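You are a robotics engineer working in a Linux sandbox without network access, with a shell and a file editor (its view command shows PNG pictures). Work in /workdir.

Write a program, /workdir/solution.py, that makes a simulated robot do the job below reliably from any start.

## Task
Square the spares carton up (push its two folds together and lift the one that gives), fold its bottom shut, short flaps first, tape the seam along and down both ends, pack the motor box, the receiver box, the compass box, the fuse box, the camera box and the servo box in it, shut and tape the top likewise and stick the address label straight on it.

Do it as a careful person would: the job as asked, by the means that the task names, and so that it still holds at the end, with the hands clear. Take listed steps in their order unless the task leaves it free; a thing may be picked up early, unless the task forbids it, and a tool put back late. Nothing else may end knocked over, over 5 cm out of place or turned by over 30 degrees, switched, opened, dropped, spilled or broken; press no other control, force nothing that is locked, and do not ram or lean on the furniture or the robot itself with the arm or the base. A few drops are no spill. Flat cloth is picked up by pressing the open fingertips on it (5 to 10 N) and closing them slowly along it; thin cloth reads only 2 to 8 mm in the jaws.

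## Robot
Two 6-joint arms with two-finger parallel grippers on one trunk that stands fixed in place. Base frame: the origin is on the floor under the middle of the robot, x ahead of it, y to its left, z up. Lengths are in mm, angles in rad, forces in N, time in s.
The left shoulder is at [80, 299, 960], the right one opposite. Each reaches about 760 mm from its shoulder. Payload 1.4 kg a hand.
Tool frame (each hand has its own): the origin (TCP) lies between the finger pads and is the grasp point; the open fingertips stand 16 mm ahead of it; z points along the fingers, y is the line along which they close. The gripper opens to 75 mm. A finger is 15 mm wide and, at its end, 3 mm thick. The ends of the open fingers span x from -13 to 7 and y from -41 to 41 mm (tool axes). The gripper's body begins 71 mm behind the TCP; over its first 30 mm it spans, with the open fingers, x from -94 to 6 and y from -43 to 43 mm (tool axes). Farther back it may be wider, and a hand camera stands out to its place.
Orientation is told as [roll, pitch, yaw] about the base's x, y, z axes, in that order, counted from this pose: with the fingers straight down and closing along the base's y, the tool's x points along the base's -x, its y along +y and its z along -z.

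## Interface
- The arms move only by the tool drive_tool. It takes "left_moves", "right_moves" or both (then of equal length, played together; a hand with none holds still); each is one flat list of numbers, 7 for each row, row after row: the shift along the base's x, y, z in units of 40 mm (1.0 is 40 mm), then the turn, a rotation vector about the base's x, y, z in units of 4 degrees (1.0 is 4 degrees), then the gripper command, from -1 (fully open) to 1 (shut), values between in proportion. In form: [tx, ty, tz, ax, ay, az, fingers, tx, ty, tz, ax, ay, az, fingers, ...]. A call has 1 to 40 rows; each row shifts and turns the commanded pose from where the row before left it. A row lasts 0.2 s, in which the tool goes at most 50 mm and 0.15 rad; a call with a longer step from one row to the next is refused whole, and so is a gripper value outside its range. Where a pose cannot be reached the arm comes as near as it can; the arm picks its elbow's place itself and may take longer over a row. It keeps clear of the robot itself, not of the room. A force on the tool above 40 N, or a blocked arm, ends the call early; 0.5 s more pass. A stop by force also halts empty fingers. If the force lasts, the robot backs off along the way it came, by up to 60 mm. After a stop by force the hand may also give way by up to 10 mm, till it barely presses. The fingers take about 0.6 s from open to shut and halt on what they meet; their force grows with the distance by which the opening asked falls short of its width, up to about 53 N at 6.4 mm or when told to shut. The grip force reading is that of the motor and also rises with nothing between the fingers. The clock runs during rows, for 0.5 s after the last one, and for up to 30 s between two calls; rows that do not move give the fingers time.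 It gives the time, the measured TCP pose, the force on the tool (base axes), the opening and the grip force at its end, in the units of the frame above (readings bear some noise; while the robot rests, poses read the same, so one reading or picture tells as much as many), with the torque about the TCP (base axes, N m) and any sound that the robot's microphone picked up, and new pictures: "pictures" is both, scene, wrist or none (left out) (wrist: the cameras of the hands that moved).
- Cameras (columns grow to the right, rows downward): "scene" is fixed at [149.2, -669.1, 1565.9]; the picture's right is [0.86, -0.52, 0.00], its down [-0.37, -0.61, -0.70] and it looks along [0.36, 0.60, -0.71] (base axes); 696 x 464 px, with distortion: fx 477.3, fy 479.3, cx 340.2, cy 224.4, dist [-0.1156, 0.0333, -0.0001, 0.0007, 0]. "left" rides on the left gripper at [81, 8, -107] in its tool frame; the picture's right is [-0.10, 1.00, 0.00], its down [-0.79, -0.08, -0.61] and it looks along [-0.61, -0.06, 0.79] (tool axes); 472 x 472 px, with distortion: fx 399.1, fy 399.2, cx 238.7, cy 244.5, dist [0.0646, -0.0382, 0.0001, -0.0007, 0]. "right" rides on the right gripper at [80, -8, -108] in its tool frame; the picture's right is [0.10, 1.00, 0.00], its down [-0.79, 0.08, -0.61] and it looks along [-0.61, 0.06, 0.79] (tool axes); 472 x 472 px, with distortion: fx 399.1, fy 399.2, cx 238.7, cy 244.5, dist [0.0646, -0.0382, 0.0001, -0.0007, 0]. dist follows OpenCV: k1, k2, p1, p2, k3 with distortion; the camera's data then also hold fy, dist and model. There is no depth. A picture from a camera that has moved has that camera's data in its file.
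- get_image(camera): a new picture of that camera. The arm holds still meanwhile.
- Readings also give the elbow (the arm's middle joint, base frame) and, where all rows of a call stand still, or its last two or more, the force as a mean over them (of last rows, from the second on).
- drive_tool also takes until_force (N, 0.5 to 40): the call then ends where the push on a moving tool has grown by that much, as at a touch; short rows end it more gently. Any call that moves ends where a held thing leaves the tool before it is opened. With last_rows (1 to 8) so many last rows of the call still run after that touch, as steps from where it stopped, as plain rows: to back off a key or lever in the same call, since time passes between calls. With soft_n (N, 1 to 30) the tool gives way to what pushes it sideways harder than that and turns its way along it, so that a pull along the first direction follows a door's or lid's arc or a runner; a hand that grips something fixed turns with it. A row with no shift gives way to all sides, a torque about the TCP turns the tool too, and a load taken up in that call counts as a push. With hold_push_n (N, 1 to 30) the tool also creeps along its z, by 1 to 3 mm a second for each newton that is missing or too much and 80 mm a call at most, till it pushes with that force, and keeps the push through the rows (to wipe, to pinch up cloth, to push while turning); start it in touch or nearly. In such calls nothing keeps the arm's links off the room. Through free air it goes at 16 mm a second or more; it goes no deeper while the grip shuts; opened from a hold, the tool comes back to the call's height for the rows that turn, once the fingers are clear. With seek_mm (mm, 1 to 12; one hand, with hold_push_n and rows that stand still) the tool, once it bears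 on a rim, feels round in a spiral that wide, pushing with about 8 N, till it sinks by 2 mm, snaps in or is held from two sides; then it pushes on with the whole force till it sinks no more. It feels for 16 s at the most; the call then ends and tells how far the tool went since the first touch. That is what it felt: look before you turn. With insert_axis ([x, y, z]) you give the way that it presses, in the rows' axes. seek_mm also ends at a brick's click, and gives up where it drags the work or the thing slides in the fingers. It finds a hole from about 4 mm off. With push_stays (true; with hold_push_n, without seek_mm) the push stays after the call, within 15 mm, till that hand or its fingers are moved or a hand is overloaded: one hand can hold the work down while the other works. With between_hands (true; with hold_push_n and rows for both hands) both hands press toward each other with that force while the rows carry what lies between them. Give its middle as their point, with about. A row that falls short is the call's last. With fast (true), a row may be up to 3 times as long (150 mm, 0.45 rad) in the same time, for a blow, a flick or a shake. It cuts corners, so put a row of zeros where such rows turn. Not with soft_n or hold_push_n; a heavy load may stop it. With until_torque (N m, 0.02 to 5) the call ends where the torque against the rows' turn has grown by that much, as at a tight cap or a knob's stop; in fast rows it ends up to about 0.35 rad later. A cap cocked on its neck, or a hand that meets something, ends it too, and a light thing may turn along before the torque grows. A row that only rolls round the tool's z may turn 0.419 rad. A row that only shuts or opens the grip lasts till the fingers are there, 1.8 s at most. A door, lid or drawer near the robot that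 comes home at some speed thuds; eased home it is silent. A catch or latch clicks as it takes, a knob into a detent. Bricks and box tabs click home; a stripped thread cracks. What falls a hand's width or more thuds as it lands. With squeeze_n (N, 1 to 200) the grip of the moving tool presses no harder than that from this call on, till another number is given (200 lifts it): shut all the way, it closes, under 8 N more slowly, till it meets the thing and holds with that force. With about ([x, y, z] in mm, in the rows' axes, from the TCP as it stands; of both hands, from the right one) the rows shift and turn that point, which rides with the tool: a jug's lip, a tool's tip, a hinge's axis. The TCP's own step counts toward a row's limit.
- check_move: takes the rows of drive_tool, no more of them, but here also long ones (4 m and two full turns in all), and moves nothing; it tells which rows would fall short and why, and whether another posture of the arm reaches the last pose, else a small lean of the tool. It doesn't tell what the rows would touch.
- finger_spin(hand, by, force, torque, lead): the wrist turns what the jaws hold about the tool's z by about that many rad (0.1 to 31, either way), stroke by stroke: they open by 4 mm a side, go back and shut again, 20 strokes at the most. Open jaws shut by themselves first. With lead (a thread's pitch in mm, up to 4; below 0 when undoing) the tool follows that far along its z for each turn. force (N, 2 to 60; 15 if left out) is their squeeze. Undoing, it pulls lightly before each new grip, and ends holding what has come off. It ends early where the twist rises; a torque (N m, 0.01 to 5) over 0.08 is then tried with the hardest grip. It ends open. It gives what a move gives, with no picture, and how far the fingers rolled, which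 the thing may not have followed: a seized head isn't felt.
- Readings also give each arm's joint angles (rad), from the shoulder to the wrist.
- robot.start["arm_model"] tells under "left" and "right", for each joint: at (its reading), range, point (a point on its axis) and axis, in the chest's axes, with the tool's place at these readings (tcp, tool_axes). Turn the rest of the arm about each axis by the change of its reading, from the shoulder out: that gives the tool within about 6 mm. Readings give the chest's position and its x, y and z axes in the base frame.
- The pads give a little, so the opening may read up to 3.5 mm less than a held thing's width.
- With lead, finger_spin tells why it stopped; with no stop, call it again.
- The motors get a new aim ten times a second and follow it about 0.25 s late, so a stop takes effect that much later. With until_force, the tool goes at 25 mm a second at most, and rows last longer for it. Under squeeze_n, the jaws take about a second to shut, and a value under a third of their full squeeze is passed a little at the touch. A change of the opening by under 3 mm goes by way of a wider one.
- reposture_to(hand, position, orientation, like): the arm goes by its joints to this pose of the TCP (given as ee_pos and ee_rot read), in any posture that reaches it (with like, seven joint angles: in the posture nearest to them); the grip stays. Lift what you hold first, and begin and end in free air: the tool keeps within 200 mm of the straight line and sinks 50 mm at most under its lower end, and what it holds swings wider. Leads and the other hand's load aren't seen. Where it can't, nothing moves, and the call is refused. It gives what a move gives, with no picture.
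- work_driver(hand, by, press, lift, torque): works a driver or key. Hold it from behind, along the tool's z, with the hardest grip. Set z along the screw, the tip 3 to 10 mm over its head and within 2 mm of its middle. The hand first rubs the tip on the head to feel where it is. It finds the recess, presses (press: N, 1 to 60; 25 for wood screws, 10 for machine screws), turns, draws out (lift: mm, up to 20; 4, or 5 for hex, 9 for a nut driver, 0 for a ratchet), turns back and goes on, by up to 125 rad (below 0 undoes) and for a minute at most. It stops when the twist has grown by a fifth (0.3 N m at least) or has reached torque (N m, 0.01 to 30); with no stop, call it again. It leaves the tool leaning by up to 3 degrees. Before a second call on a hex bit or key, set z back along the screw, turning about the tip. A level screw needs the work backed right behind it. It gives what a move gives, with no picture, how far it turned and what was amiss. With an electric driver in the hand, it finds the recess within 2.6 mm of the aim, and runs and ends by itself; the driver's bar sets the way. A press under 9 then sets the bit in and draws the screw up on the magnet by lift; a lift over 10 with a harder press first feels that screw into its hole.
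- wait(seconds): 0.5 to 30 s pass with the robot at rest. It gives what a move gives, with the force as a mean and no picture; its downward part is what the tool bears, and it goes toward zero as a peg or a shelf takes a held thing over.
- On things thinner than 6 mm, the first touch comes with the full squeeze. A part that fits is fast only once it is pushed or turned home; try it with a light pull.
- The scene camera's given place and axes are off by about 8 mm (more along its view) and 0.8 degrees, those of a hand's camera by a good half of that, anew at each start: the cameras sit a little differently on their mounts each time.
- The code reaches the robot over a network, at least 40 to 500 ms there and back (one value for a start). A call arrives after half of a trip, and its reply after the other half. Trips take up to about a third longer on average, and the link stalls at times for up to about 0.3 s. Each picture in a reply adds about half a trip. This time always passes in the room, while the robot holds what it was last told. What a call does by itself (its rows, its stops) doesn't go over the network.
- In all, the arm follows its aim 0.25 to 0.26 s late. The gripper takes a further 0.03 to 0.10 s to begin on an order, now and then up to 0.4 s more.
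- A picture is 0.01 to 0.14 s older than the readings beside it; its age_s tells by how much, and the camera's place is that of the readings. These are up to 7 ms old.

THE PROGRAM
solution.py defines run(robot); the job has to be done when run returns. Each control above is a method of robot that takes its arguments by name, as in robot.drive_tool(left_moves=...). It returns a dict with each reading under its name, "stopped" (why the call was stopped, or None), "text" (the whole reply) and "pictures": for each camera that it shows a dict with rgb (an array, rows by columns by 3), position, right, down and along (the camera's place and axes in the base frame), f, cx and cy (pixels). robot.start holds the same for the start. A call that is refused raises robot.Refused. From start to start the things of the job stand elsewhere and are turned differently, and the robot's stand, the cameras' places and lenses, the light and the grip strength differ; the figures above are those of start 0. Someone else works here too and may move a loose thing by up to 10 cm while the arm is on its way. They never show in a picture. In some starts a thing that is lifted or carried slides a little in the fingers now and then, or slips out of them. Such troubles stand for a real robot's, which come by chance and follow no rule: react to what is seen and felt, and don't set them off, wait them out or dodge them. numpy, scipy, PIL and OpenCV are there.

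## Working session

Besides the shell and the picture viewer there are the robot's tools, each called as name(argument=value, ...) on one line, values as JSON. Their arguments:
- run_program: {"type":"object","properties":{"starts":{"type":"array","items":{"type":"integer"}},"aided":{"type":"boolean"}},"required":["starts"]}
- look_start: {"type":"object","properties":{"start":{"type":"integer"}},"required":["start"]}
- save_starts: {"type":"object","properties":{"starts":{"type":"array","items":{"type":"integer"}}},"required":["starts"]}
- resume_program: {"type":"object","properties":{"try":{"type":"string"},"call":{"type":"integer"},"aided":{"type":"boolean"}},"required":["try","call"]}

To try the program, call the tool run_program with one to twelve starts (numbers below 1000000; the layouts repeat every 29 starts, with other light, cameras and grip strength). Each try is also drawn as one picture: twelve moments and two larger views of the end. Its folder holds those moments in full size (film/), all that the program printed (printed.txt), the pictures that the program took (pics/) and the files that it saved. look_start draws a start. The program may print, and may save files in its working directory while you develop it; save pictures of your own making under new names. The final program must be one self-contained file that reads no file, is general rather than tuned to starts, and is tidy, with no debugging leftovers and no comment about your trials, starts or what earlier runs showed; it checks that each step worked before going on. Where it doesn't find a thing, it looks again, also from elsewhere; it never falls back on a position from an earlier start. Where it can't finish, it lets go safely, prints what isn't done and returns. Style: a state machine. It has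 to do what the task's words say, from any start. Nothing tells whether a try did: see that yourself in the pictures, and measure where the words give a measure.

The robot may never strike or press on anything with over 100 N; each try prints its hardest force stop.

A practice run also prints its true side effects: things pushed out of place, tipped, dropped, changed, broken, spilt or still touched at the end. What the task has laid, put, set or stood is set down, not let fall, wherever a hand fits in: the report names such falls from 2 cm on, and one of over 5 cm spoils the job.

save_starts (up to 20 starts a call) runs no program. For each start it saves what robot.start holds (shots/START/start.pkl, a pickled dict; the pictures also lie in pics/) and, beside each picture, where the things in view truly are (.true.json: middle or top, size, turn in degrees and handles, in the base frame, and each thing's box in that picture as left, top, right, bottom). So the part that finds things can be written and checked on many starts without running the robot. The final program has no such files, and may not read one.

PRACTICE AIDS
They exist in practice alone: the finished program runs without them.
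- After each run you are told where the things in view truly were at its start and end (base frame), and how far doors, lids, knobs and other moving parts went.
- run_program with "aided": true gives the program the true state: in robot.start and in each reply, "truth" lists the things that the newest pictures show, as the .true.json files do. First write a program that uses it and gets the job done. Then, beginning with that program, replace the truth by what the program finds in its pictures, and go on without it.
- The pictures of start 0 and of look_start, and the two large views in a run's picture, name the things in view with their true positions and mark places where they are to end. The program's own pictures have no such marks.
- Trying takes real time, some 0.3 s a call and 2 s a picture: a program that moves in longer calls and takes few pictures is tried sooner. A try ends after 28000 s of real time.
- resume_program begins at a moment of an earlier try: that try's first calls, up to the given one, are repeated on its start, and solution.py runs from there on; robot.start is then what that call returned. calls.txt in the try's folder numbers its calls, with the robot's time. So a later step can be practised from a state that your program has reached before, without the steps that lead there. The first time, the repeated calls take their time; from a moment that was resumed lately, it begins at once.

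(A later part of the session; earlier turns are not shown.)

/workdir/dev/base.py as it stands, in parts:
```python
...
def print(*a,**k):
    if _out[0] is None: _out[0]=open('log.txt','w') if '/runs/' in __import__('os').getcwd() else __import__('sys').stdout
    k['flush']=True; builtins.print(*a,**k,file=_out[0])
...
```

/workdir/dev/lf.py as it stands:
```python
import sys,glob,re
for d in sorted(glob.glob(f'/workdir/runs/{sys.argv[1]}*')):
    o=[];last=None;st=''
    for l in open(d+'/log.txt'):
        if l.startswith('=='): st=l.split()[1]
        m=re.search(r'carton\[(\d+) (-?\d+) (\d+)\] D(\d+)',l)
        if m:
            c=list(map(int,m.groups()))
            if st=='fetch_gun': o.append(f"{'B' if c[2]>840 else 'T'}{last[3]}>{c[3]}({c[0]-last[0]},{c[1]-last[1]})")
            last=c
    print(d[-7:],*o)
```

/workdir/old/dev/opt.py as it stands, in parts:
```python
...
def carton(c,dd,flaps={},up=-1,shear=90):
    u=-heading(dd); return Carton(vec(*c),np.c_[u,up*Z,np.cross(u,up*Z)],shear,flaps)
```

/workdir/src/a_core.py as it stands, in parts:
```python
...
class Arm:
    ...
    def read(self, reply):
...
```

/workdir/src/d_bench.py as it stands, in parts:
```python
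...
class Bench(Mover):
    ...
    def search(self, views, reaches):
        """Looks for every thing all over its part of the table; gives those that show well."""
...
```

```bash
cd /workdir && wc runs/057_start65/printed.txt; tail -n 5 runs/057_start65/log.txt | cut -c1-250; tail -n 3 runs/057_start65/calls.txt | cut -c1-200; cat dev/dj.py; cat solution.py
```

```text
0 0 0 runs/057_start65/printed.txt
== survey #0 t=0
28 51.9 s drive_tool
29 52.2 s get_image
30 52.6 s get_image
"""development wrapper round the job: logging, truth, snapshots, offline fake"""
import os; os.environ.setdefault('OMP_NUM_THREADS','1')
import sys,glob,pickle,time,builtins,traceback,types
sys.path[:0]=['/workdir/src','/workdir/dev']
from e_job import *
from see import truths
np.set_printoptions(precision=2, suppress=True, linewidth=200)
I=lambda v:'['+' '.join(f'{x+0:.0f}' for x in np.round(v)+0)+']'
PARTS=[('upper',4),('fore',9),('wrist',11),('tip',21),('finger',33),('fbase',41),('body',47),('motor',50),('rod',54),('cam',55),('load',999)]
FINE={}
def key(r): return np.r_[r['clock'],r['left_ee_pos'],r['right_ee_pos']]
def show(t): return f"{t.name}{I(t.middle)}"+(f" D{t.seam:.0f} sh{t.shear:.0f} fl{I(t.flaps)}" if t.name=='carton' else f" y{bearing(t.axes[:,0]):.0f}")
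class Spy:
    def __init__(s,robot,job): s.r=robot; s.job=job; s.start=robot.start; s.Refused=robot.Refused
    def __getattr__(s,k):
        def call(**a):
            r=getattr(s.r,k)(**a); s.job.n+=1; s.job.keep(r); return r
        return call
class Dev(Job):
    cheat=True; stop=None
    def __init__(s,robot):
        super().__init__(robot); s.robot=Spy(robot,s); s.n=0; s.truth={}; s.shift_=(np.zeros(3),np.eye(3)); s.clock=0; s.state='survey'; s.keep(robot.start)
        for v in s.surveyed: v.n=0
    def say(s,*a):
        with open('log.txt','a') as f: builtins.print(*a,file=f)
    def dump(s,x):
        with open('log.pkl','ab') as f: pickle.dump(x,f)
    def keep(s,r):
        for t in r.get('truth') or []: s.truth[t['name']]=dict(t,n=s.n)
        s.clock=r.get('clock',s.clock)
        s.dump(dict({k:v for k,v in r.items() if k!='pictures'},n=s.n,joints={h:a.joints for h,a in s.arms.items()},widths={h:a.width for h,a in s.arms.items()},forces={h:a.aim.force for h,a in s.arms.items()},weights={h:a.load.weight for h,a in s.arms.items()},pictures={c:{k:v for k,v in P.items() if k!='rgb'} for c,P in (r.get('pictures') or {}).items()}))
        for c,P in (r.get('pictures') or {}).items(): cv2.imwrite(f'p{s.n:03d}_{c}.png',np.ascontiguousarray(P['rgb'][:,:,::-1]))
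    def true(s,name,since):
        T=[t for t in s.truth.values() if t['n']>=since and {'feeder':'label'}.get(name,name) in t['name']]
        t=truths(T).get(name) if T else None
        if t is None: return
        p,R=s.shift_; t=replace(t,name=name,place=R@t.place+p,axes=R@t.axes)
        if name=='carton' and abs(t.axes[2,1])>.7:
            if t.axes[2,1]<0: t=replace(t,axes=t.axes*[1,-1,-1],shear=180-t.shear,flaps=t.flaps[[6,5,4,7,2,1,0,3]])
            if t.axes[:,0]@heading(100)>0: t=replace(t,axes=t.axes*[-1,1,-1],flaps=t.flaps[[2,3,0,1,6,7,4,5]])
        return t
    def miss(s,a,t):
        if t is None: return '?'
        per=360/len(a.likes()); o=f"d{I(a.middle-t.middle)}{wrap(bearing(a.axes[:,0])-bearing(t.axes[:,0]),per):+.0f}"
        if a.name=='carton': o+=f" true sh{t.shear:.0f} fl{I(t.flaps)}".replace('nan','.')+(f' TILT{np.degrees(np.arccos(abs(t.axes[2]).max())):.0f}' if abs(t.axes[2]).max()<.998 else '')
        return o
    def angles(s):
        o=[]
        for k,t in s.truth.items():
            if t['n']==s.n and 'now' in t:
                if 'wall' in k: o.append(f"th={180-t['now'] if 'back' in k else t['now']:.0f}")
                elif abs(t['now'])>3 and abs(t['now']-90)>3: o.append(''.join(w[0] for w in k.split()[2:4])+f"={t['now']:.0f}")
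        return ' '.join(sorted(set(o)))
    def view(s,c):
        v=super().view(c); v.n=s.n; return v
    def travel(s,**g):
        s.quiet=True
        try: super().travel(**g)
        finally: s.quiet=False
    quiet=False; mute=('park_gun','clear_boxes','centre_carton','stow_gun','return_gun')
    fine={}; pics=()
    def play(s,rows,**o):
        k=FINE.get(s.state)
        if not k or s.quiet or s.n<FINE.get('after',0) or FINE.get('side','left' if 'left' in rows[0] else 'right') not in rows[0]: return super().play(rows,**o)
        for i in range(0,len(rows),k):
            super().play(rows[i:i+k],**o); [s.view(c) for c in FINE.get('pics',())]
    def send(s,**a):
        r=super().send(**a); out=f"#{s.n}"
        for h,arm in s.arms.items():
            if h+'_moves' in a: out+=f" {h[0].upper()}{I(arm.reached())} e{I(arm.reached()-arm.aim.spot)} F{I(arm.force+arm.load.weight*Z)} w{arm.width:.0f}"
        ex=' '.join(l for l in r['text'].split('\n') if not l.startswith(('clock','left_','right_','chest','left joints','right joints','stops so far'))).replace('out of reach, approached as far as the arm can','')[:220]
        if ex.strip() or not (s.quiet or s.state in s.mute): s.say('  '+out,s.angles(),'!! '+ex if ex.strip() else '')
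        return r
    def take_stock(s):
        super().take_stock(); s.surveyed=[]
        P=[(t.middle,s.true(k,0).middle) for k,t in s.things.items() if k!='sheet' and s.true(k,0)]; A,B=np.array(P).transpose(1,0,2); a,b=[(Q-Q.mean(0))[:,:2]@[1,1j] for Q in (A,B)]
        R=about(2,np.angle((a*b.conj()).sum())); s.shift_=((A.mean(0)-R@B.mean(0))*[1,1,0],R)
        s.say(' stock',I(s.shift_[0]),show(s.things['sheet']),*[k[:3]+s.miss(t,s.true(k,0))[:16] for k,t in s.things.items() if k!='sheet'])
    def locate(s,views,guesses,*a,**k):
        s.dump(dict(locate=[v.n for v in views],guesses=guesses,things=dict(s.things),errors=s.sight.errors,true=s.true(guesses[0].name,views[0].n),state=s.state))
        LAST.clear(); f=super().locate(views,guesses,*a,**k); t=s.true(guesses[0].name,views[0].n)
        s.say(f' see{[v.n for v in views]}',show(f)+' '+s.miss(f,t) if f else 'NONE '+(show(t) if t else ''),f'sup{s.best.support:.2f}/{s.best.count}')
        if s.cheat and t and t.name=='carton' and (f is None or norm(f.place-t.place)>8 or abs(wrap(f.seam-t.seam))>4) and abs(t.axes[2]).max()>.99:
            s.say(' !! CHEAT'); g=guesses[0]; f=s.things['carton']=replace(t,axes=g.slid(t.place,t.seam-g.seam).axes,flaps=np.where(np.isnan(t.flaps),g.flaps,t.flaps))
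        return f
    def regard_hold(s,side,*v):
        LAST.clear(); name,g0=s.held[side].lay.name,s.held[side].grip; g=super().regard_hold(side,*v); T=[t for t in s.truth.values() if t['n']>=s.n-len(v)-1 and name in t['name']]; p,R=s.shift_
        s.say(f' hold#{s.n}',name,I(g.place-g0.place),I(np.degrees(turn_of(g.axes@g0.axes.T))),'d'+I(g.thing(name,s.arms[side].now()).middle-R@T[0]['centre']-p) if T else '?',f'sup{s.best.support:.2f}/{s.best.count}'); return g
    def enter(s,state):
        if s.stop and s.stop(s,state): return None
        s.state=state
        if state!='survey' and not s.__dict__.pop('resumed',0):
            r=s.robot.wait(seconds=.5); pickle.dump({k:v for k,v in vars(s).items() if k not in('robot','stop','cheat')},open(f'state{s.n}.pkl','wb')); np.save(f'state{s.n}.npy',key(r))
        s.say(f'== {state} #{s.n} t={s.clock:.0f}')
        return super().enter(state)
    limit=2
    def recover(s,state):
        s.say('!! TROUBLE',sys.exc_info()[1]); [s.view(c) for c in DOUBTS]
        if sum(s.failures.values())>=s.limit: return None
        return super().recover(state)
    @property
    def best(s): return max(LAST,key=lambda f:(f.thing is s.things.get(f.thing.name),f.support))
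LAST=[]; _fit=Sight.fit
def fit(s,*a,**k):
    r=_fit(s,*a,**k); LAST.append(r[0])
    if r[0].thing.name=='label' and a[1][0][1][2]: Dev.say(s,f' labelfit sup{r[0].support:.2f}/{r[0].count}',I(r[0].thing.place-a[1][0][0].place))
    return r
_sh=Sight.showing
def showing(s,t,v):
    r=_sh(s,t,v)
    if t.name in BOXES: Dev.say(s,f' showing {t.name} {r:.2f}')
    return r
Sight.showing=showing
Sight.fit=fit
def go(robot,stop=None,cheat=True,cls=Dev,state=None):
    j=cls(robot); j.stop=stop; j.cheat=cheat
    if robot.start['clock']>1:
        f=min(sorted(glob.glob('/workdir/runs/*/state*.npy'))[::-1],key=lambda f:norm(np.load(f)-key(robot.start))); vars(j).update(pickle.load(open(f[:-3]+'pkl','rb'))); j.resumed=1; j.heard=[]; j.say('resumed',f,norm(np.load(f)-key(robot.start)).round(1))
    state=state or j.state
    try:
        j.run(state)
    except Trouble as e: j.say('!! TROUBLE',e); [j.view(c) for c in DOUBTS]
    except Exception: j.say('!! '+traceback.format_exc()); [j.view(c) for c in DOUBTS]
    j.say(f'== end #{j.n} t={j.clock:.0f}')
import sys; sys.path.insert(0,'/workdir/dev')
from dj import *
Dev.limit=3
def run(robot): go(robot,cheat=False)
```

```bash
cd /workdir && dev/sm 057 | cut -c1-1500; python3 dev/lf.py 057
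```

```text
--- 057_start59:  survey #0 park_gun #31 clear_boxes #50#65 centre_carton #66#75 open_carton #81 square_carton #90#103 stand_carton #109#118 fold_short_flaps #124 fold_long_flaps #135 fetch_gun #162  see[165, 163, 166] NONE carton[365 -103 871] D140 sh88 fl[-4 nan nan 0 23 95 37 96] sup0.26/129  see[168, 165, 163, 169] NONE carton[311 -113 872] D124 sh92 fl[0 nan nan 0 19 95 48 95] sup0.15/208  see[171, 168, 165, 163, 172] NONE carton[308 -110 871] D124 sh90 fl[0 nan nan 0 21 95 48 95] sup0.15/299 !! TROUBLE the carton does not look shut retrieve_gun #183 fold_long_flaps #186  see[188, 190, 191] NONE carton[296 -108 871] D124 sh91 fl[nan 1 nan nan 21 95 48 95] sup0.14/244  see[188, 190, 191, 193, 195, 196] NONE carton[296 -108 871] D124 sh91 fl[nan 1 nan nan 21 95 48 95] sup0.36/3  see[193, 195, 196, 198, 200, 201] NONE carton[296 -108 871] D124 sh91 fl[0 0 nan nan 21 95 48 95] sup0.32/364 !! TROUBLE the carton does not look as it should fold_long_flaps #212  see[214, 216, 217] NONE carton[293 -120 868] D121 sh91 fl[0 nan 1 nan 21 95 48 95] sup0.12/267  see[214, 216, 217, 219, 221, 222] NONE carton[288 -118 868] D118 sh88 fl[0 0 1 nan 28 94 48 95] sup0.35/359  see[219, 221, 222, 224, 226, 227] NONE carton[306 -157 871] D117 sh94 fl[0 0 nan 0 22 94 48 95] sup0.49/293 !! TROUBLE the carton does not look as it should fold_long_flaps #237  see[239, 241, 242] NONE carton[289 -159 867] D117 sh91 fl[0 nan 1 1 20 94 48 95] sup0.10/240  see[239, 241, 242, 244, 246, 247] NONE carton[28
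--- 057_start62:  survey #0 park_gun #31 clear_boxes #50#65 !! TROUBLE the compass is not squarely in the jaws clear_boxes #80#97#112 centre_carton #113#122#131 open_carton #137 square_carton #144#157 stand_carton #163#172 fold_short_flaps #178 fold_long_flaps #189 !! TROUBLE a long flap does not go down fold_long_flaps #226 !! TROUBLE stopped in row 16 (right hand): the arm was blocked fold_long_flaps #261 fetch_gun #288 tape_seam #300 stow_gun #323 lay_carton #333#347 stand_carton #353#362 spread_flaps #368 pack #373#402#424#448#472#488#512#535 fold_short_flaps #536 fold_long_flaps #552 fetch_gun #579 tape_seam #591 stow_gun #613 turn_for_label #623 return_gun #642  see[643, 644] NONE gun[417 -446 769] y38 sup0.65/55 peel_label #664 stick_label #676 retire #691 end #696
--- 057_start65:  survey #0
--- 057_start69:  survey #0 park_gun #31 clear_boxes #50#65 centre_carton #66#75 open_carton #81 square_carton #88#101 stand_carton #107#116 fold_short_flaps #122 !! TROUBLE the carton is not between the fingertips fold_short_flaps #139 !! TROUBLE a place is out of reach of the right arm fold_short_flaps #157 !! TROUBLE a place is out of reach of the right arm fold_short_flaps #173 !! TROUBLE a place is out of reach of the right arm end #182
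--- 057_start72:  survey #0 park_gun #31 clear_boxes #50#65#80#95 centre_carton #96#105 open_carton #111 square_carton #118#131  see[133, 135, 136] NONE carton[433 69 824] D90 sh88 fl[1 0 0 0 nan 0 0 0] sup0.85/208 stand_carton #142#151 fold_short_flaps #157 fold_long_flaps #168 fetch_gun #195  see[198, 196, 199] NONE carton[373 -111 871] D139 sh91 fl[-5 nan 6 0 20 97 37 96] sup0.31/146  see[201, 198, 196, 202] NONE carton[357 -109 871] D132 sh92 fl[-3 0 4 0 22 97 40 96] sup0.24/227  see[204, 201, 198, 196, 205] NONE carton[357 -109 871] D133 sh92 fl[-3 nan 4 nan 22 97 40 96] sup0.19/281 !! TROUBLE the carton does not look shut retrieve_gun #215 fold_long_flaps #218  see[220, 222, 223] NONE carton[338 -117 871] D140 sh92 fl[-1 0 5 nan 23 97 40 96] sup0.24/217 !! TROUBLE stopped in row 16 (right hand): the arm was blocked fold_long_flaps #259 fetch_gun #286 tape_seam #298 !! TROUBLE the tape does not stick retrieve_gun #333 fold_long_flaps #336  see[338, 340, 341] NONE carton[430 -22 871] D138 sh92 fl[nan nan nan nan 90 97 90 96] sup0.82/225 fetch_gun #355  see[358, 356, 359] NONE carton[432 -20 871] D138 sh92 fl[nan nan 2 nan 90 nan 90 nan] sup0.87/136 tape_seam #370 stow_gun #392 lay_carton #402  see[404, 406, 407] NONE carton[430 -22 871] D138 sh92 fl[0 nan 4 0 90 97 90 96] sup0.82/194 lay_carton #421 stand_carton #427#436  see[438, 440, 441] NONE carton[426 37 792] D119 sh88 fl[90 94 90 94 4 0 1 0] sup0.86/190 spread_flaps #447 pack #452#481#505#529#551#575#597 fold_short_
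--- 057_start73:  survey #0 park_gun #31 clear_boxes #50#65#80#95 centre_carton #96#105 open_carton #111 square_carton #118#131 stand_carton #137#146 fold_short_flaps #152 fold_long_flaps #176 fetch_gun #203 tape_seam #215 stow_gun #238 lay_carton #248  see[250, 252, 253] NONE carton[435 -23 871] D136 sh92 fl[nan nan 1 0 90 95 90 94] sup0.86/244 lay_carton #267 stand_carton #273#282 spread_flaps #288 pack #293 #307 heard thud stopped in row 12 (left hand): the held thing left the tool !! TROUBLE stopped in row 12 (left hand): the held thing left the tool pack #317 !! TROUBLE no room to grip the compass pack #333 !! TROUBLE no room to grip the compass pack #347 !! TROUBLE no room to grip the compass end #356
--- 057_start77:  survey #0 park_gun #31 clear_boxes #50#65#80#95#110 centre_carton #111#120 open_carton #126 square_carton #135#148 stand_carton #154#163 fold_short_flaps #169 fold_long_flaps #179 !! TROUBLE a long flap does not go down fold_long_flaps #214 !! TROUBLE stopped in row 16 (right hand): the arm was blocked fold_long_flaps #250 fetch_gun #277 tape_seam #289 stow_gun #312 lay_carton #322  see[324, 326, 327] NONE carton[437 -27 871] D137 sh92 fl[nan nan nan 0 90 96 90 96] sup0.85/288 lay_carton #341  see[343, 345, 346] NONE carton[455 28 823] D123 sh88 fl[90 95 90 95 1 1 1 0] sup0.85/221 stand_carton #352#361 spread_flaps #367 pack #372#401#425#449#471#494#517 fold_short_flaps #518 fold_long_flaps #534 fetch_gun #559 tape_seam #571 stow_gun #593 turn_for_label #603 return_gun #622 peel_label #641 stick_label #651 retire #665 end #670
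--- 057_start79:  survey #0 park_gun #31 clear_boxes #50#65 centre_carton #66#75 open_carton #81 square_carton #88#101 stand_carton #107#116 fold_short_flaps #122 fold_long_flaps #133 fetch_gun #160 tape_seam #172 stow_gun #195 lay_carton #205#219 stand_carton #225#233 spread_flaps #239 pack #244#273#297#321#345#361#384 !! TROUBLE stopped in row 5 (left hand): the held thing left the tool pack #397#426 fold_short_flaps #427 fold_long_flaps #443 fetch_gun #470 tape_seam #482 !! TROUBLE the roller is off its way retrieve_gun #520  see[521, 522] NONE gun[300 -458 769] y64 sup0.65/82 fold_long_flaps #526 fetch_gun #540 tape_seam #552 stow_gun #575 turn_for_label #585 return_gun #604 peel_label #623 stick_label #635 retire #650 end #655
--- 057_start81:  survey #0 park_gun #31 clear_boxes #50 centre_carton #51#60 open_carton #66 square_carton #73  see[75, 77, 78] NONE carton[442 1 770] D92 sh19 fl[0 0 0 0 nan nan 0 0] sup0.70/137 square_carton #91  see[93, 95, 96] NONE carton[440 71 824] D91 sh87 fl[0 0 0 0 nan 0 0 0] sup0.74/204 stand_carton #102#111 fold_short_flaps #117 fold_long_flaps #128 fetch_gun #155 tape_seam #167 stow_gun #189 lay_carton #199#213  see[215, 217, 218] NONE carton[460 29 823] D124 sh88 fl[90 94 90 94 0 0 1 0] sup0.84/211 stand_carton #224#233 spread_flaps #239 pack #244#273 !! TROUBLE a place is out of reach of the left arm pack #296#317#341#363#387#403#427#450 fold_short_flaps #451 fold_long_flaps #467 fetch_gun #492 tape_seam #504 stow_gun #525 turn_for_label #535 return_gun #554 peel_label #573 stick_label #583 retire #598 end #603
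--- 057_start83:  survey #0 park_gun #31 clear_boxes #50 !! TROUBLE stopped in row 10 (left hand): the held thing left the tool clear_boxes #68  see[70] NONE motor[366 213 759] y137 sup0.15/48 clear_boxes #88#103 centre_carton #104#113 open_carton #119 square_carton #126#139 stand_carton #145#154 fold_short_flaps #160 fold_long_flaps #171 fetch_gun #197 tape_seam #209 stow_gun #232 lay_carton #242#256 stand_carton #262#271 spread_flaps #277 pack #282#311#335#351#375#397#421#445 fold_short_flaps #446 fold_long_flaps #461 !! TROUBLE stopped in row 15 (left hand): the held thing left the tool fold_long_flaps #496 !! TROUBLE stopped in row 19 (right hand): the arm was blocked (hand on something outside) fold_long_flaps #519 fetch_gun #534 tape_seam #546 stow_gun #568 turn_for_label #578 return_gun #597 peel_label #616 stick_label #626 retire #641 end #646
--- 057_start84:  survey #0 park_gun #31 clear_boxes #50#65#80 centre_carton #81#90 open_carton #96 square_carton #103#116 stand_carton #122#131 fold_short_flaps #137 fold_long_flaps #147 fetch_gun #174 tape_seam #186 !! TROUBLE stopped in row 8 (right hand): the arm was blocked retrieve_gun #220 fold_long_flaps #223 fetch_gun #237 tape_seam #249 !! TROUBLE stopped in row 8 (right hand): the arm was blocked retrieve_gun #283 fold_long_flaps #302 fetch_gun #316 tape_seam #328 !! TROUBLE the tape does not stick retrieve_gun #364 fold_long_flaps #367 fetch_gun #381 tape_seam #393 !! TROUBLE stopped in row 8 (right hand): the arm was blocked end #415
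--- 057_start86:  survey #0 park_gun #31 clear_boxes #50#65 centre_carton #66#75 open_carton #81 square_carton #90#103 stand_carton #109#118 fold_short_flaps #124 fold_long_flaps #135 !! TROUBLE a long flap does not go down fold_long_flaps #172 !! TROUBLE stopped in row 16 (right hand): the arm was blocked fold_long_flaps #208 fetch_gun #235 tape_seam #247 stow_gun #270 lay_carton #280#294 stand_carton #300#309 spread_flaps #315 pack #320#349#373#397#421#445 !! TROUBLE the motor is not squarely in the jaws pack #464 !! TROUBLE no room to grip the motor end #475
start59 B135>140(-73,-86) B140>124(-54,-10) B124>124(-3,3)
start62 B136>137(-2,-2) T133>133(0,0)
start65
start69
start72 B135>139(-70,-86) B139>132(-16,2) B132>133(0,0) B136>137(-6,0) B138>138(1,2) B138>138(2,-3)
start73 B136>136(-2,2)
start77 B136>137(-3,-3) T132>132(1,1)
start79 B135>137(2,3) T133>133(2,1) T133>133(1,1)
start81 B135>136(-1,1) T133>133(1,0)
start83 B136>136(1,1) T131>132(-2,-3)
start84 B133>136(2,5) B137>136(5,2) B137>136(3,1) B136>136(3,1)
start86 B136>136(-6,-3)
```

```bash
cd /workdir && dev/lq 057_start59 147 163; dev/lq 057_start62 200 262; dev/lq 057_start77 190 206; dev/lq 057_start79 145 161; diff src_052/e_job.py src/e_job.py | grep -n -A12 -B3 "toward_middle" | cut -c1-220
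```

```text
--- 057_start59
 #147 L[361 56 874] e[1 -2 2] F[-4 6 1] w64 R[513 -103 870] e[-6 4 -3] F[6 -5 1] 
 #148 L[342 74 870] e[-2 -1 -2] F[0 -1 -1] w64 R[532 -124 868] e[-2 -2 -4] F[-5 1 0] 
 see150 carton[438 -17 872] D135 sh92 d[1 1 0]+0 true sh93 sup0.94/262
 #156 L[495 62 978] e[1 0 0] F[0 0 1] R[382 -99 976] e[1 -1 -2] F[2 0 0] 
 #157 R[381 -99 977] e[0 -1 -1] F[0 0 0] 
 #158 L[446 23 919] e[2 13 -5] F[0 2 8] R[425 -53 914] e[-8 -8 -10] F[-4 -1 9] bb=24 
 #159 L[437 28 908] e[-7 18 -16] F[1 2 2] w60 bb=24 bt=-3 
 #160 L[430 -2 917] e[2 0 -8] F[4 -4 13] w60 bb=24 bt=-3 
 #161 R[400 -82 969] e[2 -1 5] F[1 1 0] bb=24 bt=-3 fb=51 
== fetch_gun #162 t=388
--- 057_start62
 #200 L[369 61 890] e[4 -2 8] F[-4 4 -2] w65 R[508 -112 878] e[-2 2 -5] F[2 -4 -2] 
 #201 L[363 56 879] e[4 -2 6] F[-6 7 2] w65 R[516 -105 870] e[-2 1 -2] F[0 -4 0] 
 #202 L[348 73 877] e[4 -2 4] F[1 -1 -1] w65 R[533 -122 871] e[-1 0 -2] F[-4 0 0] 
 see204 carton[440 -24 872] D136 sh92 d[0 0 0]+0 true sh92 sup0.98/219
 #210 L[497 58 977] e[0 1 -1] F[-1 1 0] R[382 -103 977] e[-2 2 -1] F[0 1 0] 
 #211 R[383 -104 979] e[0 0 1] F[1 0 -1] 
 #212 L[468 22 933] e[23 18 9] F[2 3 8] R[431 -58 919] e[-5 -6 -5] F[-2 -1 8] bb=57 ft=8 
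 #213 L[468 24 930] e[23 20 6] F[3 3 10] R[430 -59 917] e[-5 -7 -7] F[-3 -2 11] bb=57 ft=9 
 #214 L[469 26 928] e[23 22 4] F[4 3 13] R[429 -58 917] e[-6 -7 -7] F[-2 -3 14] bb=56 ft=9 
!! TROUBLE a long flap does not go down
 #218 R[429 -55 1052] e[2 0 4] F[0 1 0] w8 bb=50 fb=52 
 #219 R[428 -55 1051] e[1 1 3] F[0 0 0] w8 bb=50 fb=52 
 #220 R[427 -56 1049] e[0 0 1] F[1 0 0] w8 bb=50 fb=52 
 #221 L[469 33 1034] e[5 2 6] F[-1 0 -1] w8 bb=30 fb=52 
 #222 L[466 32 1034] e[2 1 5] F[0 0 0] w8 bb=30 fb=52 
 #223 L[465 31 1028] e[1 0 0] F[0 -1 0] w8 bb=30 fb=52 
== fold_long_flaps #226 t=454
 see228 carton[411 -50 872] D139 sh92 d[0 0 0]+0 true sh92 sup0.95/283
 #234 L[309 40 871] e[0 -1 0] F[1 0 -1] w65 bb=30 fb=52 
 #235 L[329 21 882] e[5 -6 10] F[-6 6 0] w65 R[498 -124 872] e[2 1 0] F[8 -6 0] bb=30 fb=52 
 #236 L[345 37 890] e[4 -6 7] F[-4 4 -1] w65 R[508 -115 882] e[0 1 -1] F[3 -4 0] bb=30 fb=52 
 #237 L[363 51 882] e[4 -8 9] F[-6 8 2] w65 R[520 -106 871] e[1 0 -2] F[3 -4 0] bb=30 fb=52 
 #238 L[346 72 877] e[2 -2 5] F[0 -1 -1] w65 R[534 -124 873] e[0 -2 0] F[2 0 0] bb=30 fb=52 
 see240 carton[443 -26 872] D136 sh92 d[0 0 0]+0 true sh92 sup0.95/252
 #246 L[480 33 979] e[1 0 0] F[1 0 0] R[418 -72 968] e[-2 1 -3] F[0 0 0] bb=30 fb=52 
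 #247 R[418 -73 968] e[-1 0 -2] F[-1 1 -1] bb=30 fb=52 
 #248 L[471 28 969] e[1 5 -4] F[-2 0 0] R[428 -55 919] e[-9 -1 -5] F[-3 -2 11] bb=31 
 #249 L[440 -4 927] e[-9 -5 2] F[-1 0 3] R[440 -44 930] e[2 10 6] F[0 1 2] fb=83 !! stopped in row 16 (right hand): the arm was blocked; the commanded pose is
!! TROUBLE a move ended early: stopped in row 16 (right hand): the arm was blocked; the commanded pose is now the measured one
 #253 R[428 -49 1048] e[-9 -7 -14] F[0 0 0] w8 fb=53 
 #254 R[435 -44 1059] e[-2 -3 -3] F[-1 1 -1] w8 fb=53 
 #255 R[436 -41 1065] e[-1 0 4] F[1 0 0] w8 fb=53 
 #256 L[406 39 1006] e[-2 4 -6] F[-1 0 -1] w8 bb=51 fb=53 
 #257 L[408 36 1014] e[0 2 1] F[-1 1 -2] w8 bb=51 fb=53 
 #258 L[410 35 1015] e[2 1 3] F[-2 0 -1] w8 bb=51 fb=53 
== fold_long_flaps #261 t=531
--- 057_start77
 #190 L[345 74 872] e[1 0 -1] F[-1 -1 0] w65 R[533 -122 871] e[-1 0 -2] F[-1 0 -1] 
 see192 carton[441 -23 872] D136 sh92 d[0 -1 0]+0 true sh92 sup0.97/252
 #198 L[498 59 975] e[0 1 -2] F[0 0 0] 
 #199 L[498 58 975] e[0 0 -3] F[1 0 -1] 
 #200 L[469 22 933] e[22 17 9] F[2 4 9] R[432 -55 919] e[-5 -4 -5] F[-2 -1 8] bb=56 bt=-3 ft=7 
 #201 L[469 23 932] e[22 19 8] F[3 3 11] R[433 -57 918] e[-3 -6 -6] F[-2 -1 12] bb=56 bt=-3 ft=7 
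 #202 L[470 27 927] e[24 23 3] F[4 4 13] R[432 -56 917] e[-4 -6 -7] F[-3 -2 15] bb=56 bt=-3 ft=7 
!! TROUBLE a long flap does not go down
 #206 R[431 -53 1090] e[1 1 1] F[-1 0 -1] w8 bb=53 fb=52 
--- 057_start79
 #145 L[358 58 874] e[-1 -1 2] F[-3 4 1] w64 R[517 -100 874] e[-1 6 2] F[2 -4 -1] 
 #146 L[341 78 869] e[-3 3 -3] F[0 -1 1] w64 R[538 -121 873] e[4 2 1] F[-3 0 0] 
 see148 carton[438 -22 871] D135 sh90 d[0 -1 0]+0 true sh91 sup0.92/253
 #154 L[496 61 980] e[2 1 2] F[-1 0 -1] R[381 -101 979] e[0 3 2] F[0 0 1] 
 #155 L[496 60 980] e[1 0 2] F[0 0 0] R[381 -101 978] e[-1 2 0] F[0 -1 -1] 
 #156 L[450 10 923] e[9 2 -1] F[2 0 6] R[431 -51 919] e[-3 0 -5] F[-3 -2 10] 
 #157 L[451 13 922] e[9 5 -2] F[2 0 4] w58 
 #158 L[429 -6 919] e[2 1 -5] F[4 -2 15] w58 
 #159 R[401 -86 961] e[2 0 -3] F[1 1 -1] 
== fetch_gun #160 t=388
72-408c423,424
73-<             return self.arms[side].eased(aim, 20)
74----
75:>             toward_middle = (top - aim.spot) * (1, 1, 0) * (aim.force @ far) / ((top - aim.spot) @ far)
76:>             return self.arms[side].eased(aim.pushing(toward_middle + aim.force * Z), 20)
77-438,440c454,459
78-<         carton = self.things['carton']
79-<         carton = self.locate([self.gaze('right', carton.place, 320), self.view('scene'), self.view('left')], [carton])
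80-<         if not carton:
81----
82->         carton, views = self.things['carton'], [self.view('left')]
83->         for attempt in range(3):
84->             views = [self.gaze('right', carton.place, 320, afresh=attempt > 0), *views]
85->             if self.locate([*views, self.view('scene')], [carton]):
86->                 break
87->         else:
88-442c461
```

```bash
cd /workdir && cat > dev/lf2.py <<'E'
import sys,glob,re
for d in sorted(glob.glob(f'/workdir/runs/{sys.argv[1]}*')):
    L=open(d+'/log.txt').read().split('\n'); on=False; last=''
    for i,l in enumerate(L):
        if l.startswith('=='): on='fold_long' in l; done=False
        if on and l.startswith(' see') and 'NONE' not in l: last=re.sub(r'.*carton(\[[^]]*\]) (D\d+) (sh\d+) fl\[(\S+ ){4}([^]]*)\].*',r'\2 \3 \5',l)
        if on and not done and re.search(r'L\[\d+ -?\d+ 9[0-4]\d\].*R\[\d+ -?\d+ 9[0-4]\d\]',l):
            done=True; print(d[-2:],last,re.sub(r' w0|[LR]\[[^]]*\]| (lb|rb|lt|rt)=-?\d+','',l)[:130])
E
python3 dev/lf2.py 052; echo; python3 dev/lf2.py 057; for r in 053 054 055 056; do python3 dev/lf2.py $r; done
```

```text
35 D134 sh90 1 92 0 92   #152  e[-4 4 -2] F[-1 1 9]  e[0 -2 -5] F[0 -1 8] th=88 
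35 D136 sh92 54 92 52 92   #201  e[-9 8 -2] F[-2 3 11]  e[-4 -3 -4] F[-2 -2 8] th=88 
37 D135 sh91 0 92 0 92   #196  e[-7 3 -2] F[0 1 7]  e[-2 -2 -5] F[-1 0 8] th=88 
37 D136 sh93 54 92 53 92   #239  e[-11 9 -3] F[-3 3 12]  e[-5 -2 -4] F[-2 -1 9] th=89 
38 D135 sh92 0 92 0 93   #149  e[-4 0 -2] F[0 2 11]  e[-4 -6 -5] F[-2 -1 9] th=88 
41 D136 sh92 -1 92 -1 92   #151  e[-4 6 -4] F[0 2 10]  e[-1 -6 -5] F[-3 -1 8] th=88 
42 D135 sh91 0 96 0 94   #186  e[-7 -1 -3] F[-1 1 10]  e[-6 0 -5] F[-1 0 8] th=88 
45 D136 sh92 0 92 0 92   #185  e[-5 2 -2] F[-1 1 8]  e[-1 -3 -5] F[-1 0 8] th=88 
46 D136 sh92 -1 92 -1 92   #150  e[-9 -1 -3] F[-1 1 8]  e[-3 -2 -5] F[-2 -1 7] th=88 
47 D136 sh93 1 92 0 92   #270  e[-11 0 -2] F[-3 2 10] w1  e[-1 -2 -4] F[0 -1 7] th=88 
49 D135 sh92 2 92 51 92   #206  e[-17 15 2] F[-4 5 13]  e[-11 -14 -20] F[0 0 15] bb=13 th=88 
49 D135 sh92 0 91 52 91   #248  e[-11 18 4] F[1 1 2]  e[4 0 -7] F[0 0 2] bb=3 fb=80 th=88 !! stopped in row 25 (right hand): the arm was blocked (hand on 
53 D136 sh92 -1 92 -1 92   #135  e[-4 2 -2] F[-2 1 8]  e[-2 -4 -4] F[-1 0 9] th=88 
55 D133 sh90 0 92 0 92   #167  e[-8 0 -3] F[0 -2 6]  e[-2 0 -4] F[-1 0 7] th=88 
55 D137 sh92 90 92 85 92   #249  e[-6 9 -3] F[-2 3 9]  e[-7 -4 -4] F[-1 -1 9] th=88 
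55 D137 sh92 89 92 87 92   #277  e[-1 0 -1] F[0 1 0]  e[-2 1 -3] F[-1 -1 0] th=88 
55 D136 sh92 89 92 90 92   #307  e[1 -1 3] F[1 0 1]  e[-2 0 -4] F[0 0 -1] th=88 
56 D135 sh91 0 92 0 92   #154  e[-5 -3 -3] F[0 0 8]  e[0 -3 -2] F[0 0 8] th=89 
56 D134 sh91 91 92 87 92   #226  e[0 0 0] F[-1 0 1]  e[-1 1 -3] F[0 0 -1] th=88 

59 D135 sh92 2 94 0 92   #158  e[2 13 -5] F[0 2 8]  e[-8 -8 -10] F[-4 -1 9] bb=24 th=88 
62 D136 sh92 0 92 0 92   #212  e[23 18 9] F[2 3 8]  e[-5 -6 -5] F[-2 -1 8] bb=57 ft=8 th=88 
62 D136 sh92 30 92 50 92   #249  e[-9 -5 2] F[-1 0 3]  e[2 10 6] F[0 1 2] fb=83 th=88 !! stopped in row 16 (right hand): the arm was blocked; the commanded
62 D136 sh93 51 92 51 92   #284  e[-8 3 -2] F[0 1 10]  e[-10 0 -5] F[-2 -1 9] th=88 
72 D135 sh92 -1 92 -1 92   #191  e[8 16 -5] F[-1 2 11]  e[-7 -6 -12] F[0 1 10] bb=26 th=88 
72 D136 sh93 23 91 40 89   #247  e[6 -5 5] F[-1 1 2]  e[6 8 5] F[0 0 2] bb=84 fb=84 th=88 !! stopped in row 16 (right hand): the arm was blocked; the comma
72 D136 sh93 47 91 52 89   #282  e[-7 6 -3] F[-1 2 10]  e[-3 1 -6] F[-1 0 9] th=88 
72 D138 sh92 88 90 85 88   #349  e[1 0 1] F[0 0 1]  e[-1 -1 -2] F[0 0 1] th=88 
73 D136 sh93 -1 92 -1 92   #199  e[1 0 -3] F[-1 0 7]  e[-1 -6 -5] F[0 0 8] th=88 
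77 D136 sh92 0 94 0 92   #200  e[22 17 9] F[2 4 9]  e[-5 -4 -5] F[-2 -1 8] bb=56 bt=-3 ft=7 th=88 
77 D137 sh92 29 94 52 92   #238  e[-10 -11 2] F[-1 0 2]  e[5 7 7] F[-1 0 2] fb=83 th=88 !! stopped in row 16 (right hand): the arm was blocked; the command
77 D136 sh92 52 94 53 92   #273  e[-5 8 -4] F[-2 4 10]  e[-6 1 -4] F[-2 1 8] th=88 
79 D135 sh90 0 92 0 92   #156  e[9 2 -1] F[2 0 6]  e[-3 0 -5] F[-3 -2 10] th=88 
79 D133 sh88 0 91 1 92   #464  e[0 -2 1] F[-1 1 0]  e[4 -1 2] F[0 0 1] th=88 
81 D135 sh92 -1 92 -2 92   #151  e[5 3 -2] F[2 0 8]  e[-5 -2 -5] F[-2 -1 8] th=88 
83 D136 sh92 0 92 -2 92   #193  e[4 -1 -2] F[0 0 7]  e[0 -3 -5] F[0 0 8] th=88 
83 D132 sh88 0 92 1 92   #482  e[5 -1 14] F[-2 2 7] w9  e[2 2 3] F[0 1 0] ft=-12 th=88 
84 D133 sh89 -2 92 -1 92   #170  e[-7 0 -3] F[-1 1 7]  e[-5 -1 -3] F[-1 1 9] th=88 
84 D137 sh91 90 92 86 92   #231  e[0 0 -1] F[3 -1 1]  e[-1 2 -1] F[1 -1 0] th=88 
84 D137 sh92 89 92 87 92   #310  e[0 0 0] F[1 -1 1]  e[-2 3 1] F[0 0 0] th=88 
84 D136 sh92 88 92 90 92   #375  e[2 0 1] F[0 0 1]  e[-1 0 0] F[0 0 -1] th=88 
86 D135 sh92 1 92 -1 92   #158  e[20 23 7] F[3 4 7]  e[-4 -3 -6] F[-1 -1 8] bb=50 ft=9 th=88 
86 D136 sh93 28 92 52 92   #196  e[-8 -4 1] F[-1 2 3]  e[1 8 6] F[0 0 0] fb=83 th=88 !! stopped in row 16 (right hand): the arm was blocked; the commanded 
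86 D136 sh93 51 91 53 92   #231  e[-8 6 -5] F[0 0 7]  e[-7 -1 -6] F[-2 -1 10] th=88 
47 D136 sh91 0 92 -1 92   #215  e[-1 1 -1] F[-2 -1 9]  e[-5 -3 -5] F[-2 0 9] th=88 
49 D136 sh92 -2 92 -1 94   #146  e[-6 0 -3] F[1 -1 8]  e[-2 -4 -5] F[-1 0 7] ft=3 th=88 
```

```bash
cd /workdir && sed -n 60,159p src/b_things.py; sed -n 1,200p dev/sim.py | cut -c1-260; python3 dev/lf.py 052
```

```text
    def slid(self, middle, degrees):
        """The thing with its middle at another place of the same height, turned about the vertical."""
        spin = turn(Z * rad(degrees))
        return replace(self, place=vec(*middle[:2], self.middle[2]) + spin @ (self.place - self.middle), axes=spin @ self.axes)


@dataclass
class Carton(Thing):
    """Its origin is its middle; its axes run along the front wall, from bottom to top and from front to back."""
    shear: float = 90.0
    flaps: np.ndarray = field(default_factory=lambda: np.zeros(8))

    @property
    def seam(self):
        return bearing(-self.axes[:, 0])

    @property
    def lying(self):
        return self.axes[2, 2] > 0.5

    def rolled(self, degrees):
        return replace(self, axes=self.axes @ about(0, -rad(degrees)))

    def lifted(self, height):
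        """The carton with its lowest corner so high over the table."""
        return replace(self, place=self.place + (TABLE + height - min(b.corners()[:, 2].min() for b in self.blocks)) * Z)

    def lid(self):
        """Of the standing carton: the middle of its upper end, and the ways along its seam and across it."""
        return self.place + 50.5 * Z, heading(self.seam), heading(self.seam - 90)

    def folded(self, long=None, short=None):
        flaps = self.flaps.copy()
        for first, angle in [(4, long), (5, short)]:
            flaps[first::2] = flaps[first::2] if angle is None else angle
        return replace(self, flaps=flaps)

    def wall(self, name):
        """Middle of a wall's inner face, its outward normal, its half length and its half height."""
        u, _, w = self.axes.T
        side, normal = swing(u, w, self.shear), swing(u, w, self.shear - 90)
        shift, out = {'front': (-80 * side, -w), 'back': (80 * side, w), 'left': (-110 * u, -normal), 'right': (110 * u, normal)}[name]
        return (self.place + shift, out, *((110, 50.5) if name in ('front', 'back') else (80, 47)))

    @cached_property
    def blocks(self):
        """The four walls, the four bottom flaps and the four top flaps."""
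        up, found = self.axes[:, 1], {}
        for name in WALLS:
            middle, out, length, height = self.wall(name)
            middle, along = middle + out * CARD / 2, np.cross(up, out)
            found[name] = Block(middle, np.array([along, up, out]).T, vec(length, height, CARD / 2), 'card')
            for end in (-1, 1):
                reach, face = (swing(up * end, -out, self.flaps[FLAPS.index((name, end))] + more) for more in (0, 90))
                found[name, end] = Block(middle + up * end * height + reach * FLAP / 2, np.array([along, reach, face]).T,
                                         vec(length - 3, FLAP / 2, CARD / 2), 'card')
        return [found[key] for key in (*WALLS, *FLAPS)]

    def varied(self, change):
        """As any thing, and sheared and with its flaps turned; lying, it keeps its front wall at the same height."""
        shear, moved = self.shear + change[6], super().varied(change)
        rise = 80 * (sin(rad(shear)) - sin(rad(self.shear))) * self.axes[2, 2] * Z
        return replace(moved, place=moved.place + rise, shear=shear, flaps=self.flaps + change[7:])


def standing(place, seam, lower):
    """The carton upright, its seam along a bearing, on its open (0) or shut (90) lower flaps, with the upper ones open."""
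    height = TABLE + (131 if lower == 0 else 54)
    axes = np.column_stack([-heading(seam), Z, heading(seam + 90)])
    return Carton('carton', vec(*place[:2], height), axes, 90.0, np.repeat([float(lower), 0.0], 4))


@dataclass
class Grip:
    """How a hand holds a thing: the tool's place and axes in the thing's frame, and the width between the jaws."""
    place: np.ndarray
    axes: np.ndarray
    width: float

    @staticmethod
    def of(thing, aim, width):
        return Grip((aim.place - thing.place) @ thing.axes, thing.axes.T @ aim.axes, width)

    def on(self, thing, opening=0.0, force=(0, 0, 0)):
        """The hand's aim for a pose of the thing; its spot is the thing's origin."""
        return Aim.at(thing.place, thing.axes @ self.axes, opening, force, -self.place @ self.axes)

    def squared(self):
        """The grip once the jaws have turned the thing square to them."""
        spin = turn(-Z * rad(wrap(bearing(self.axes[:, 1]), 90)))
        return replace(self, place=spin @ self.place, axes=spin @ self.axes)

    def thing(self, name, aim):
        axes = aim.axes @ self.axes.T
        return Thing(name, aim.place - axes @ self.place, axes)

    def load(self, name):
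        weight, middle = (4.6, vec(-122, 42, 0)) if name == 'gun' else (0.6 * (name in BOXES), 15 * Z)
        balls = [(*(vec(*ball[:3]) - self.place) @ self.axes, ball[3]) for ball in BALLS[name]]
        return Load(weight, (middle - self.place) @ self.axes, balls)
"""kinematic dry run over layouts: python3 dev/sim.py 0 1 2 | all"""
import sys; sys.path.insert(0,'/workdir/dev')
from dj import *
from multiprocessing import Pool
LAY=pickle.load(open('/workdir/dev/layouts.pkl','rb'))
for s_,p in {6:(402,-271),16:(452,-371)}.items(): g=LAY[1]['gun']; LAY[s_]['gun']=g.slid(p,0)
LAY[24]["feeder"]=LAY[24]["feeder"].slid((590,-420),0)
import e_job; e_job.print=lambda *a:0
class Fake:
    class Refused(Exception): pass
    def __init__(s,n): s.start=dict(pickle.load(open(f'/workdir/shots/{n}/start.pkl','rb')),pictures={})
class Sim(Job):
    def __init__(s,n): super().__init__(Fake(n)); s.lay=LAY[n]; s.t=0; s.out=[]; s.state=''; s.pics=0; s.trav=False
    def view(s,c): s.pics+=1
    def take_stock(s):
        s.things=dict(s.lay)
        for h,a in s.arms.items(): a.chain=true_chain(h,s.random.normal(size=17)*DOUBTS[h]); a.aim=a.aim_of(a.wanted,75)
        s.sight.showing=lambda *a:1; s.sight.fit=lambda v,w,*a,**k:[Finding(w[0][0],99,1,np.zeros(6))]
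    def locate(s,v,g,*a,**k): s.things[g[0].name]=g[0]; return g[0]
    def send(s,**a):
        s.t+=.9+.2*max(len(v) for k,v in a.items() if 'moves' in k)/7; s.heard+=['rip' if 'sticks' in [f.name for f in traceback.extract_stack()] else 'snap']*(s.state=='tape_seam')
        for h,arm in s.arms.items(): arm.joints=arm.posture(arm.aim); arm.width=max(arm.aim.opening,s.wide.get(h,0))
        return dict(stopped=None,text='')
    wide={}
    def best_grip(s,side,*a): r=super().best_grip(side,*a); s.wide={**s.wide,side:r[2].width}; return r
    def travel(s,**g):
        s.trav=True; t=time.time()
        try: super().travel(**g)
        except Trouble as e: s.out+=[f'    goal {h} {I(a.spot)} q{I(np.degrees(s.arms[h].posture(a)))} m{s.arms[h].margin(a):.2f} {s.worst(h,[a])} {s.worst(h,[s.arms[h].aim])}' for h,a in g.items() if a is not s.arms[h].aim][:1]; raise
        finally: s.trav=False
        if time.time()-t>5: s.out.append(f'  slow plan {s.state} {time.time()-t:.0f}s')
    def worst(s,h,A,*but):
        g=s.gaps(h,np.array([s.arms[h].posture(a) for a in A]),A[0].opening,s.obstacles(*but),False)[0]; g[:,11:21]+=12; g[:,21:33]+=6; i,j=np.unravel_index(g.argmin(),g.shape); return round(g[i,j]),[n for n,k in PARTS if j<k][0],int(i)
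    def play(s,rows,**o):
        for h in rows[0]:
            m=[s.arms[h].margin(r[h]) for r in rows]; i=int(np.argmin(m)); ln=[f.lineno for f in traceback.extract_stack() if 'e_job' in f.filename][-1]
            if m[i]<0: s.out.append(f'  {s.state}:{ln} {h} limit {m[i]:.2f} row {i}/{len(rows)} {I(rows[i][h].spot)} q{I(np.degrees(s.arms[h].motors(rows[i][h])[0]))}')
            if not s.trav and len(rows[0])==1:
                w=s.worst(h,[r[h] for r in rows],*([] if s.state in('pack','tape_seam','stick_label','peel_label') else ['carton']),*(['gun',*BOXES] if rows[0][h].opening==0 and len(rows) in (2,4) else []))
                if w[0]<-14*(s.state=='fold_short_flaps'): s.out.append(f'  {s.state}:{ln} {h} gap {w}/{len(rows)}')
        if not s.trav:
            g=s.between(rows)
            if g[0]<10: s.out.append(f'  {s.state}:{ln} arms {g}/{len(rows)}')
        super().play(rows,**o)
    def between(s,rows):
        (A,ra),(B,rb)=[a.nominal.balls(np.array([a.motors(r.get(h,a.aim))[0] for r in rows]),rows[0].get(h,a.aim).opening) for h,a in s.arms.items()]
        g=norm(A[:,:,None]-B[:,None],axis=-1)-ra[:,None]-rb; k,i,j=np.unravel_index(g.argmin(),g.shape); nm=lambda j:[n for n,k in PARTS if j-1<k][0]
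        return round(g.min()),nm(i),nm(j),int(k)
    def enter(s,state):
        s.state=state; s.visits[state,s.end]+=1
        if s.visits[state,s.end]>25: raise Trouble('loop')
        return getattr(s,state)()
    def recover(s,state): s.out.append(f'  !! {state}: {sys.exc_info()[1]}')
def one(n):
    j=Sim(n%29); j.random=np.random.default_rng(n); t=time.time()
    try: j.run()
    except Trouble as e: j.out.append(f'  !! {j.state}: {e}')
    return '\n'.join([f"{n}: t={j.t:.0f} cpu={time.time()-t:.0f} pics={j.pics} clear={j.visits['clear_boxes','bottom']-1} pack={j.visits['pack','top']} skew={j.label_skew}",*j.out])
if __name__=='__main__':
    with Pool(2) as p:
        for r in p.imap(one,range(29) if sys.argv[1]=='all' else map(int,sys.argv[1:])): builtins.print(r,flush=True)
start35 B134>146(2,10) B136>137(-2,-1) T133>134(2,1) T132>130(-4,3)
start37 B135>148(1,9) B136>137(-5,0) T133>133(0,0)
start38 B135>140(0,0) T132>138(-4,-7)
start41 B136>144(-3,-3) T133>137(0,4)
start42 B135>141(-1,-1) T132>136(0,-3)
start45 B136>140(5,3)
start46 B136>142(0,3) T133>138(-2,-3)
start47 B136>141(0,10) T132>135(-1,-2)
start49
start53 B136>139(1,4) T132>133(2,1)
start55 B133>147(-1,6) B137>136(2,3) B137>136(2,3) B136>137(2,3)
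start56 B135>142(0,2) B134>134(1,2) T133>141(3,8)
```

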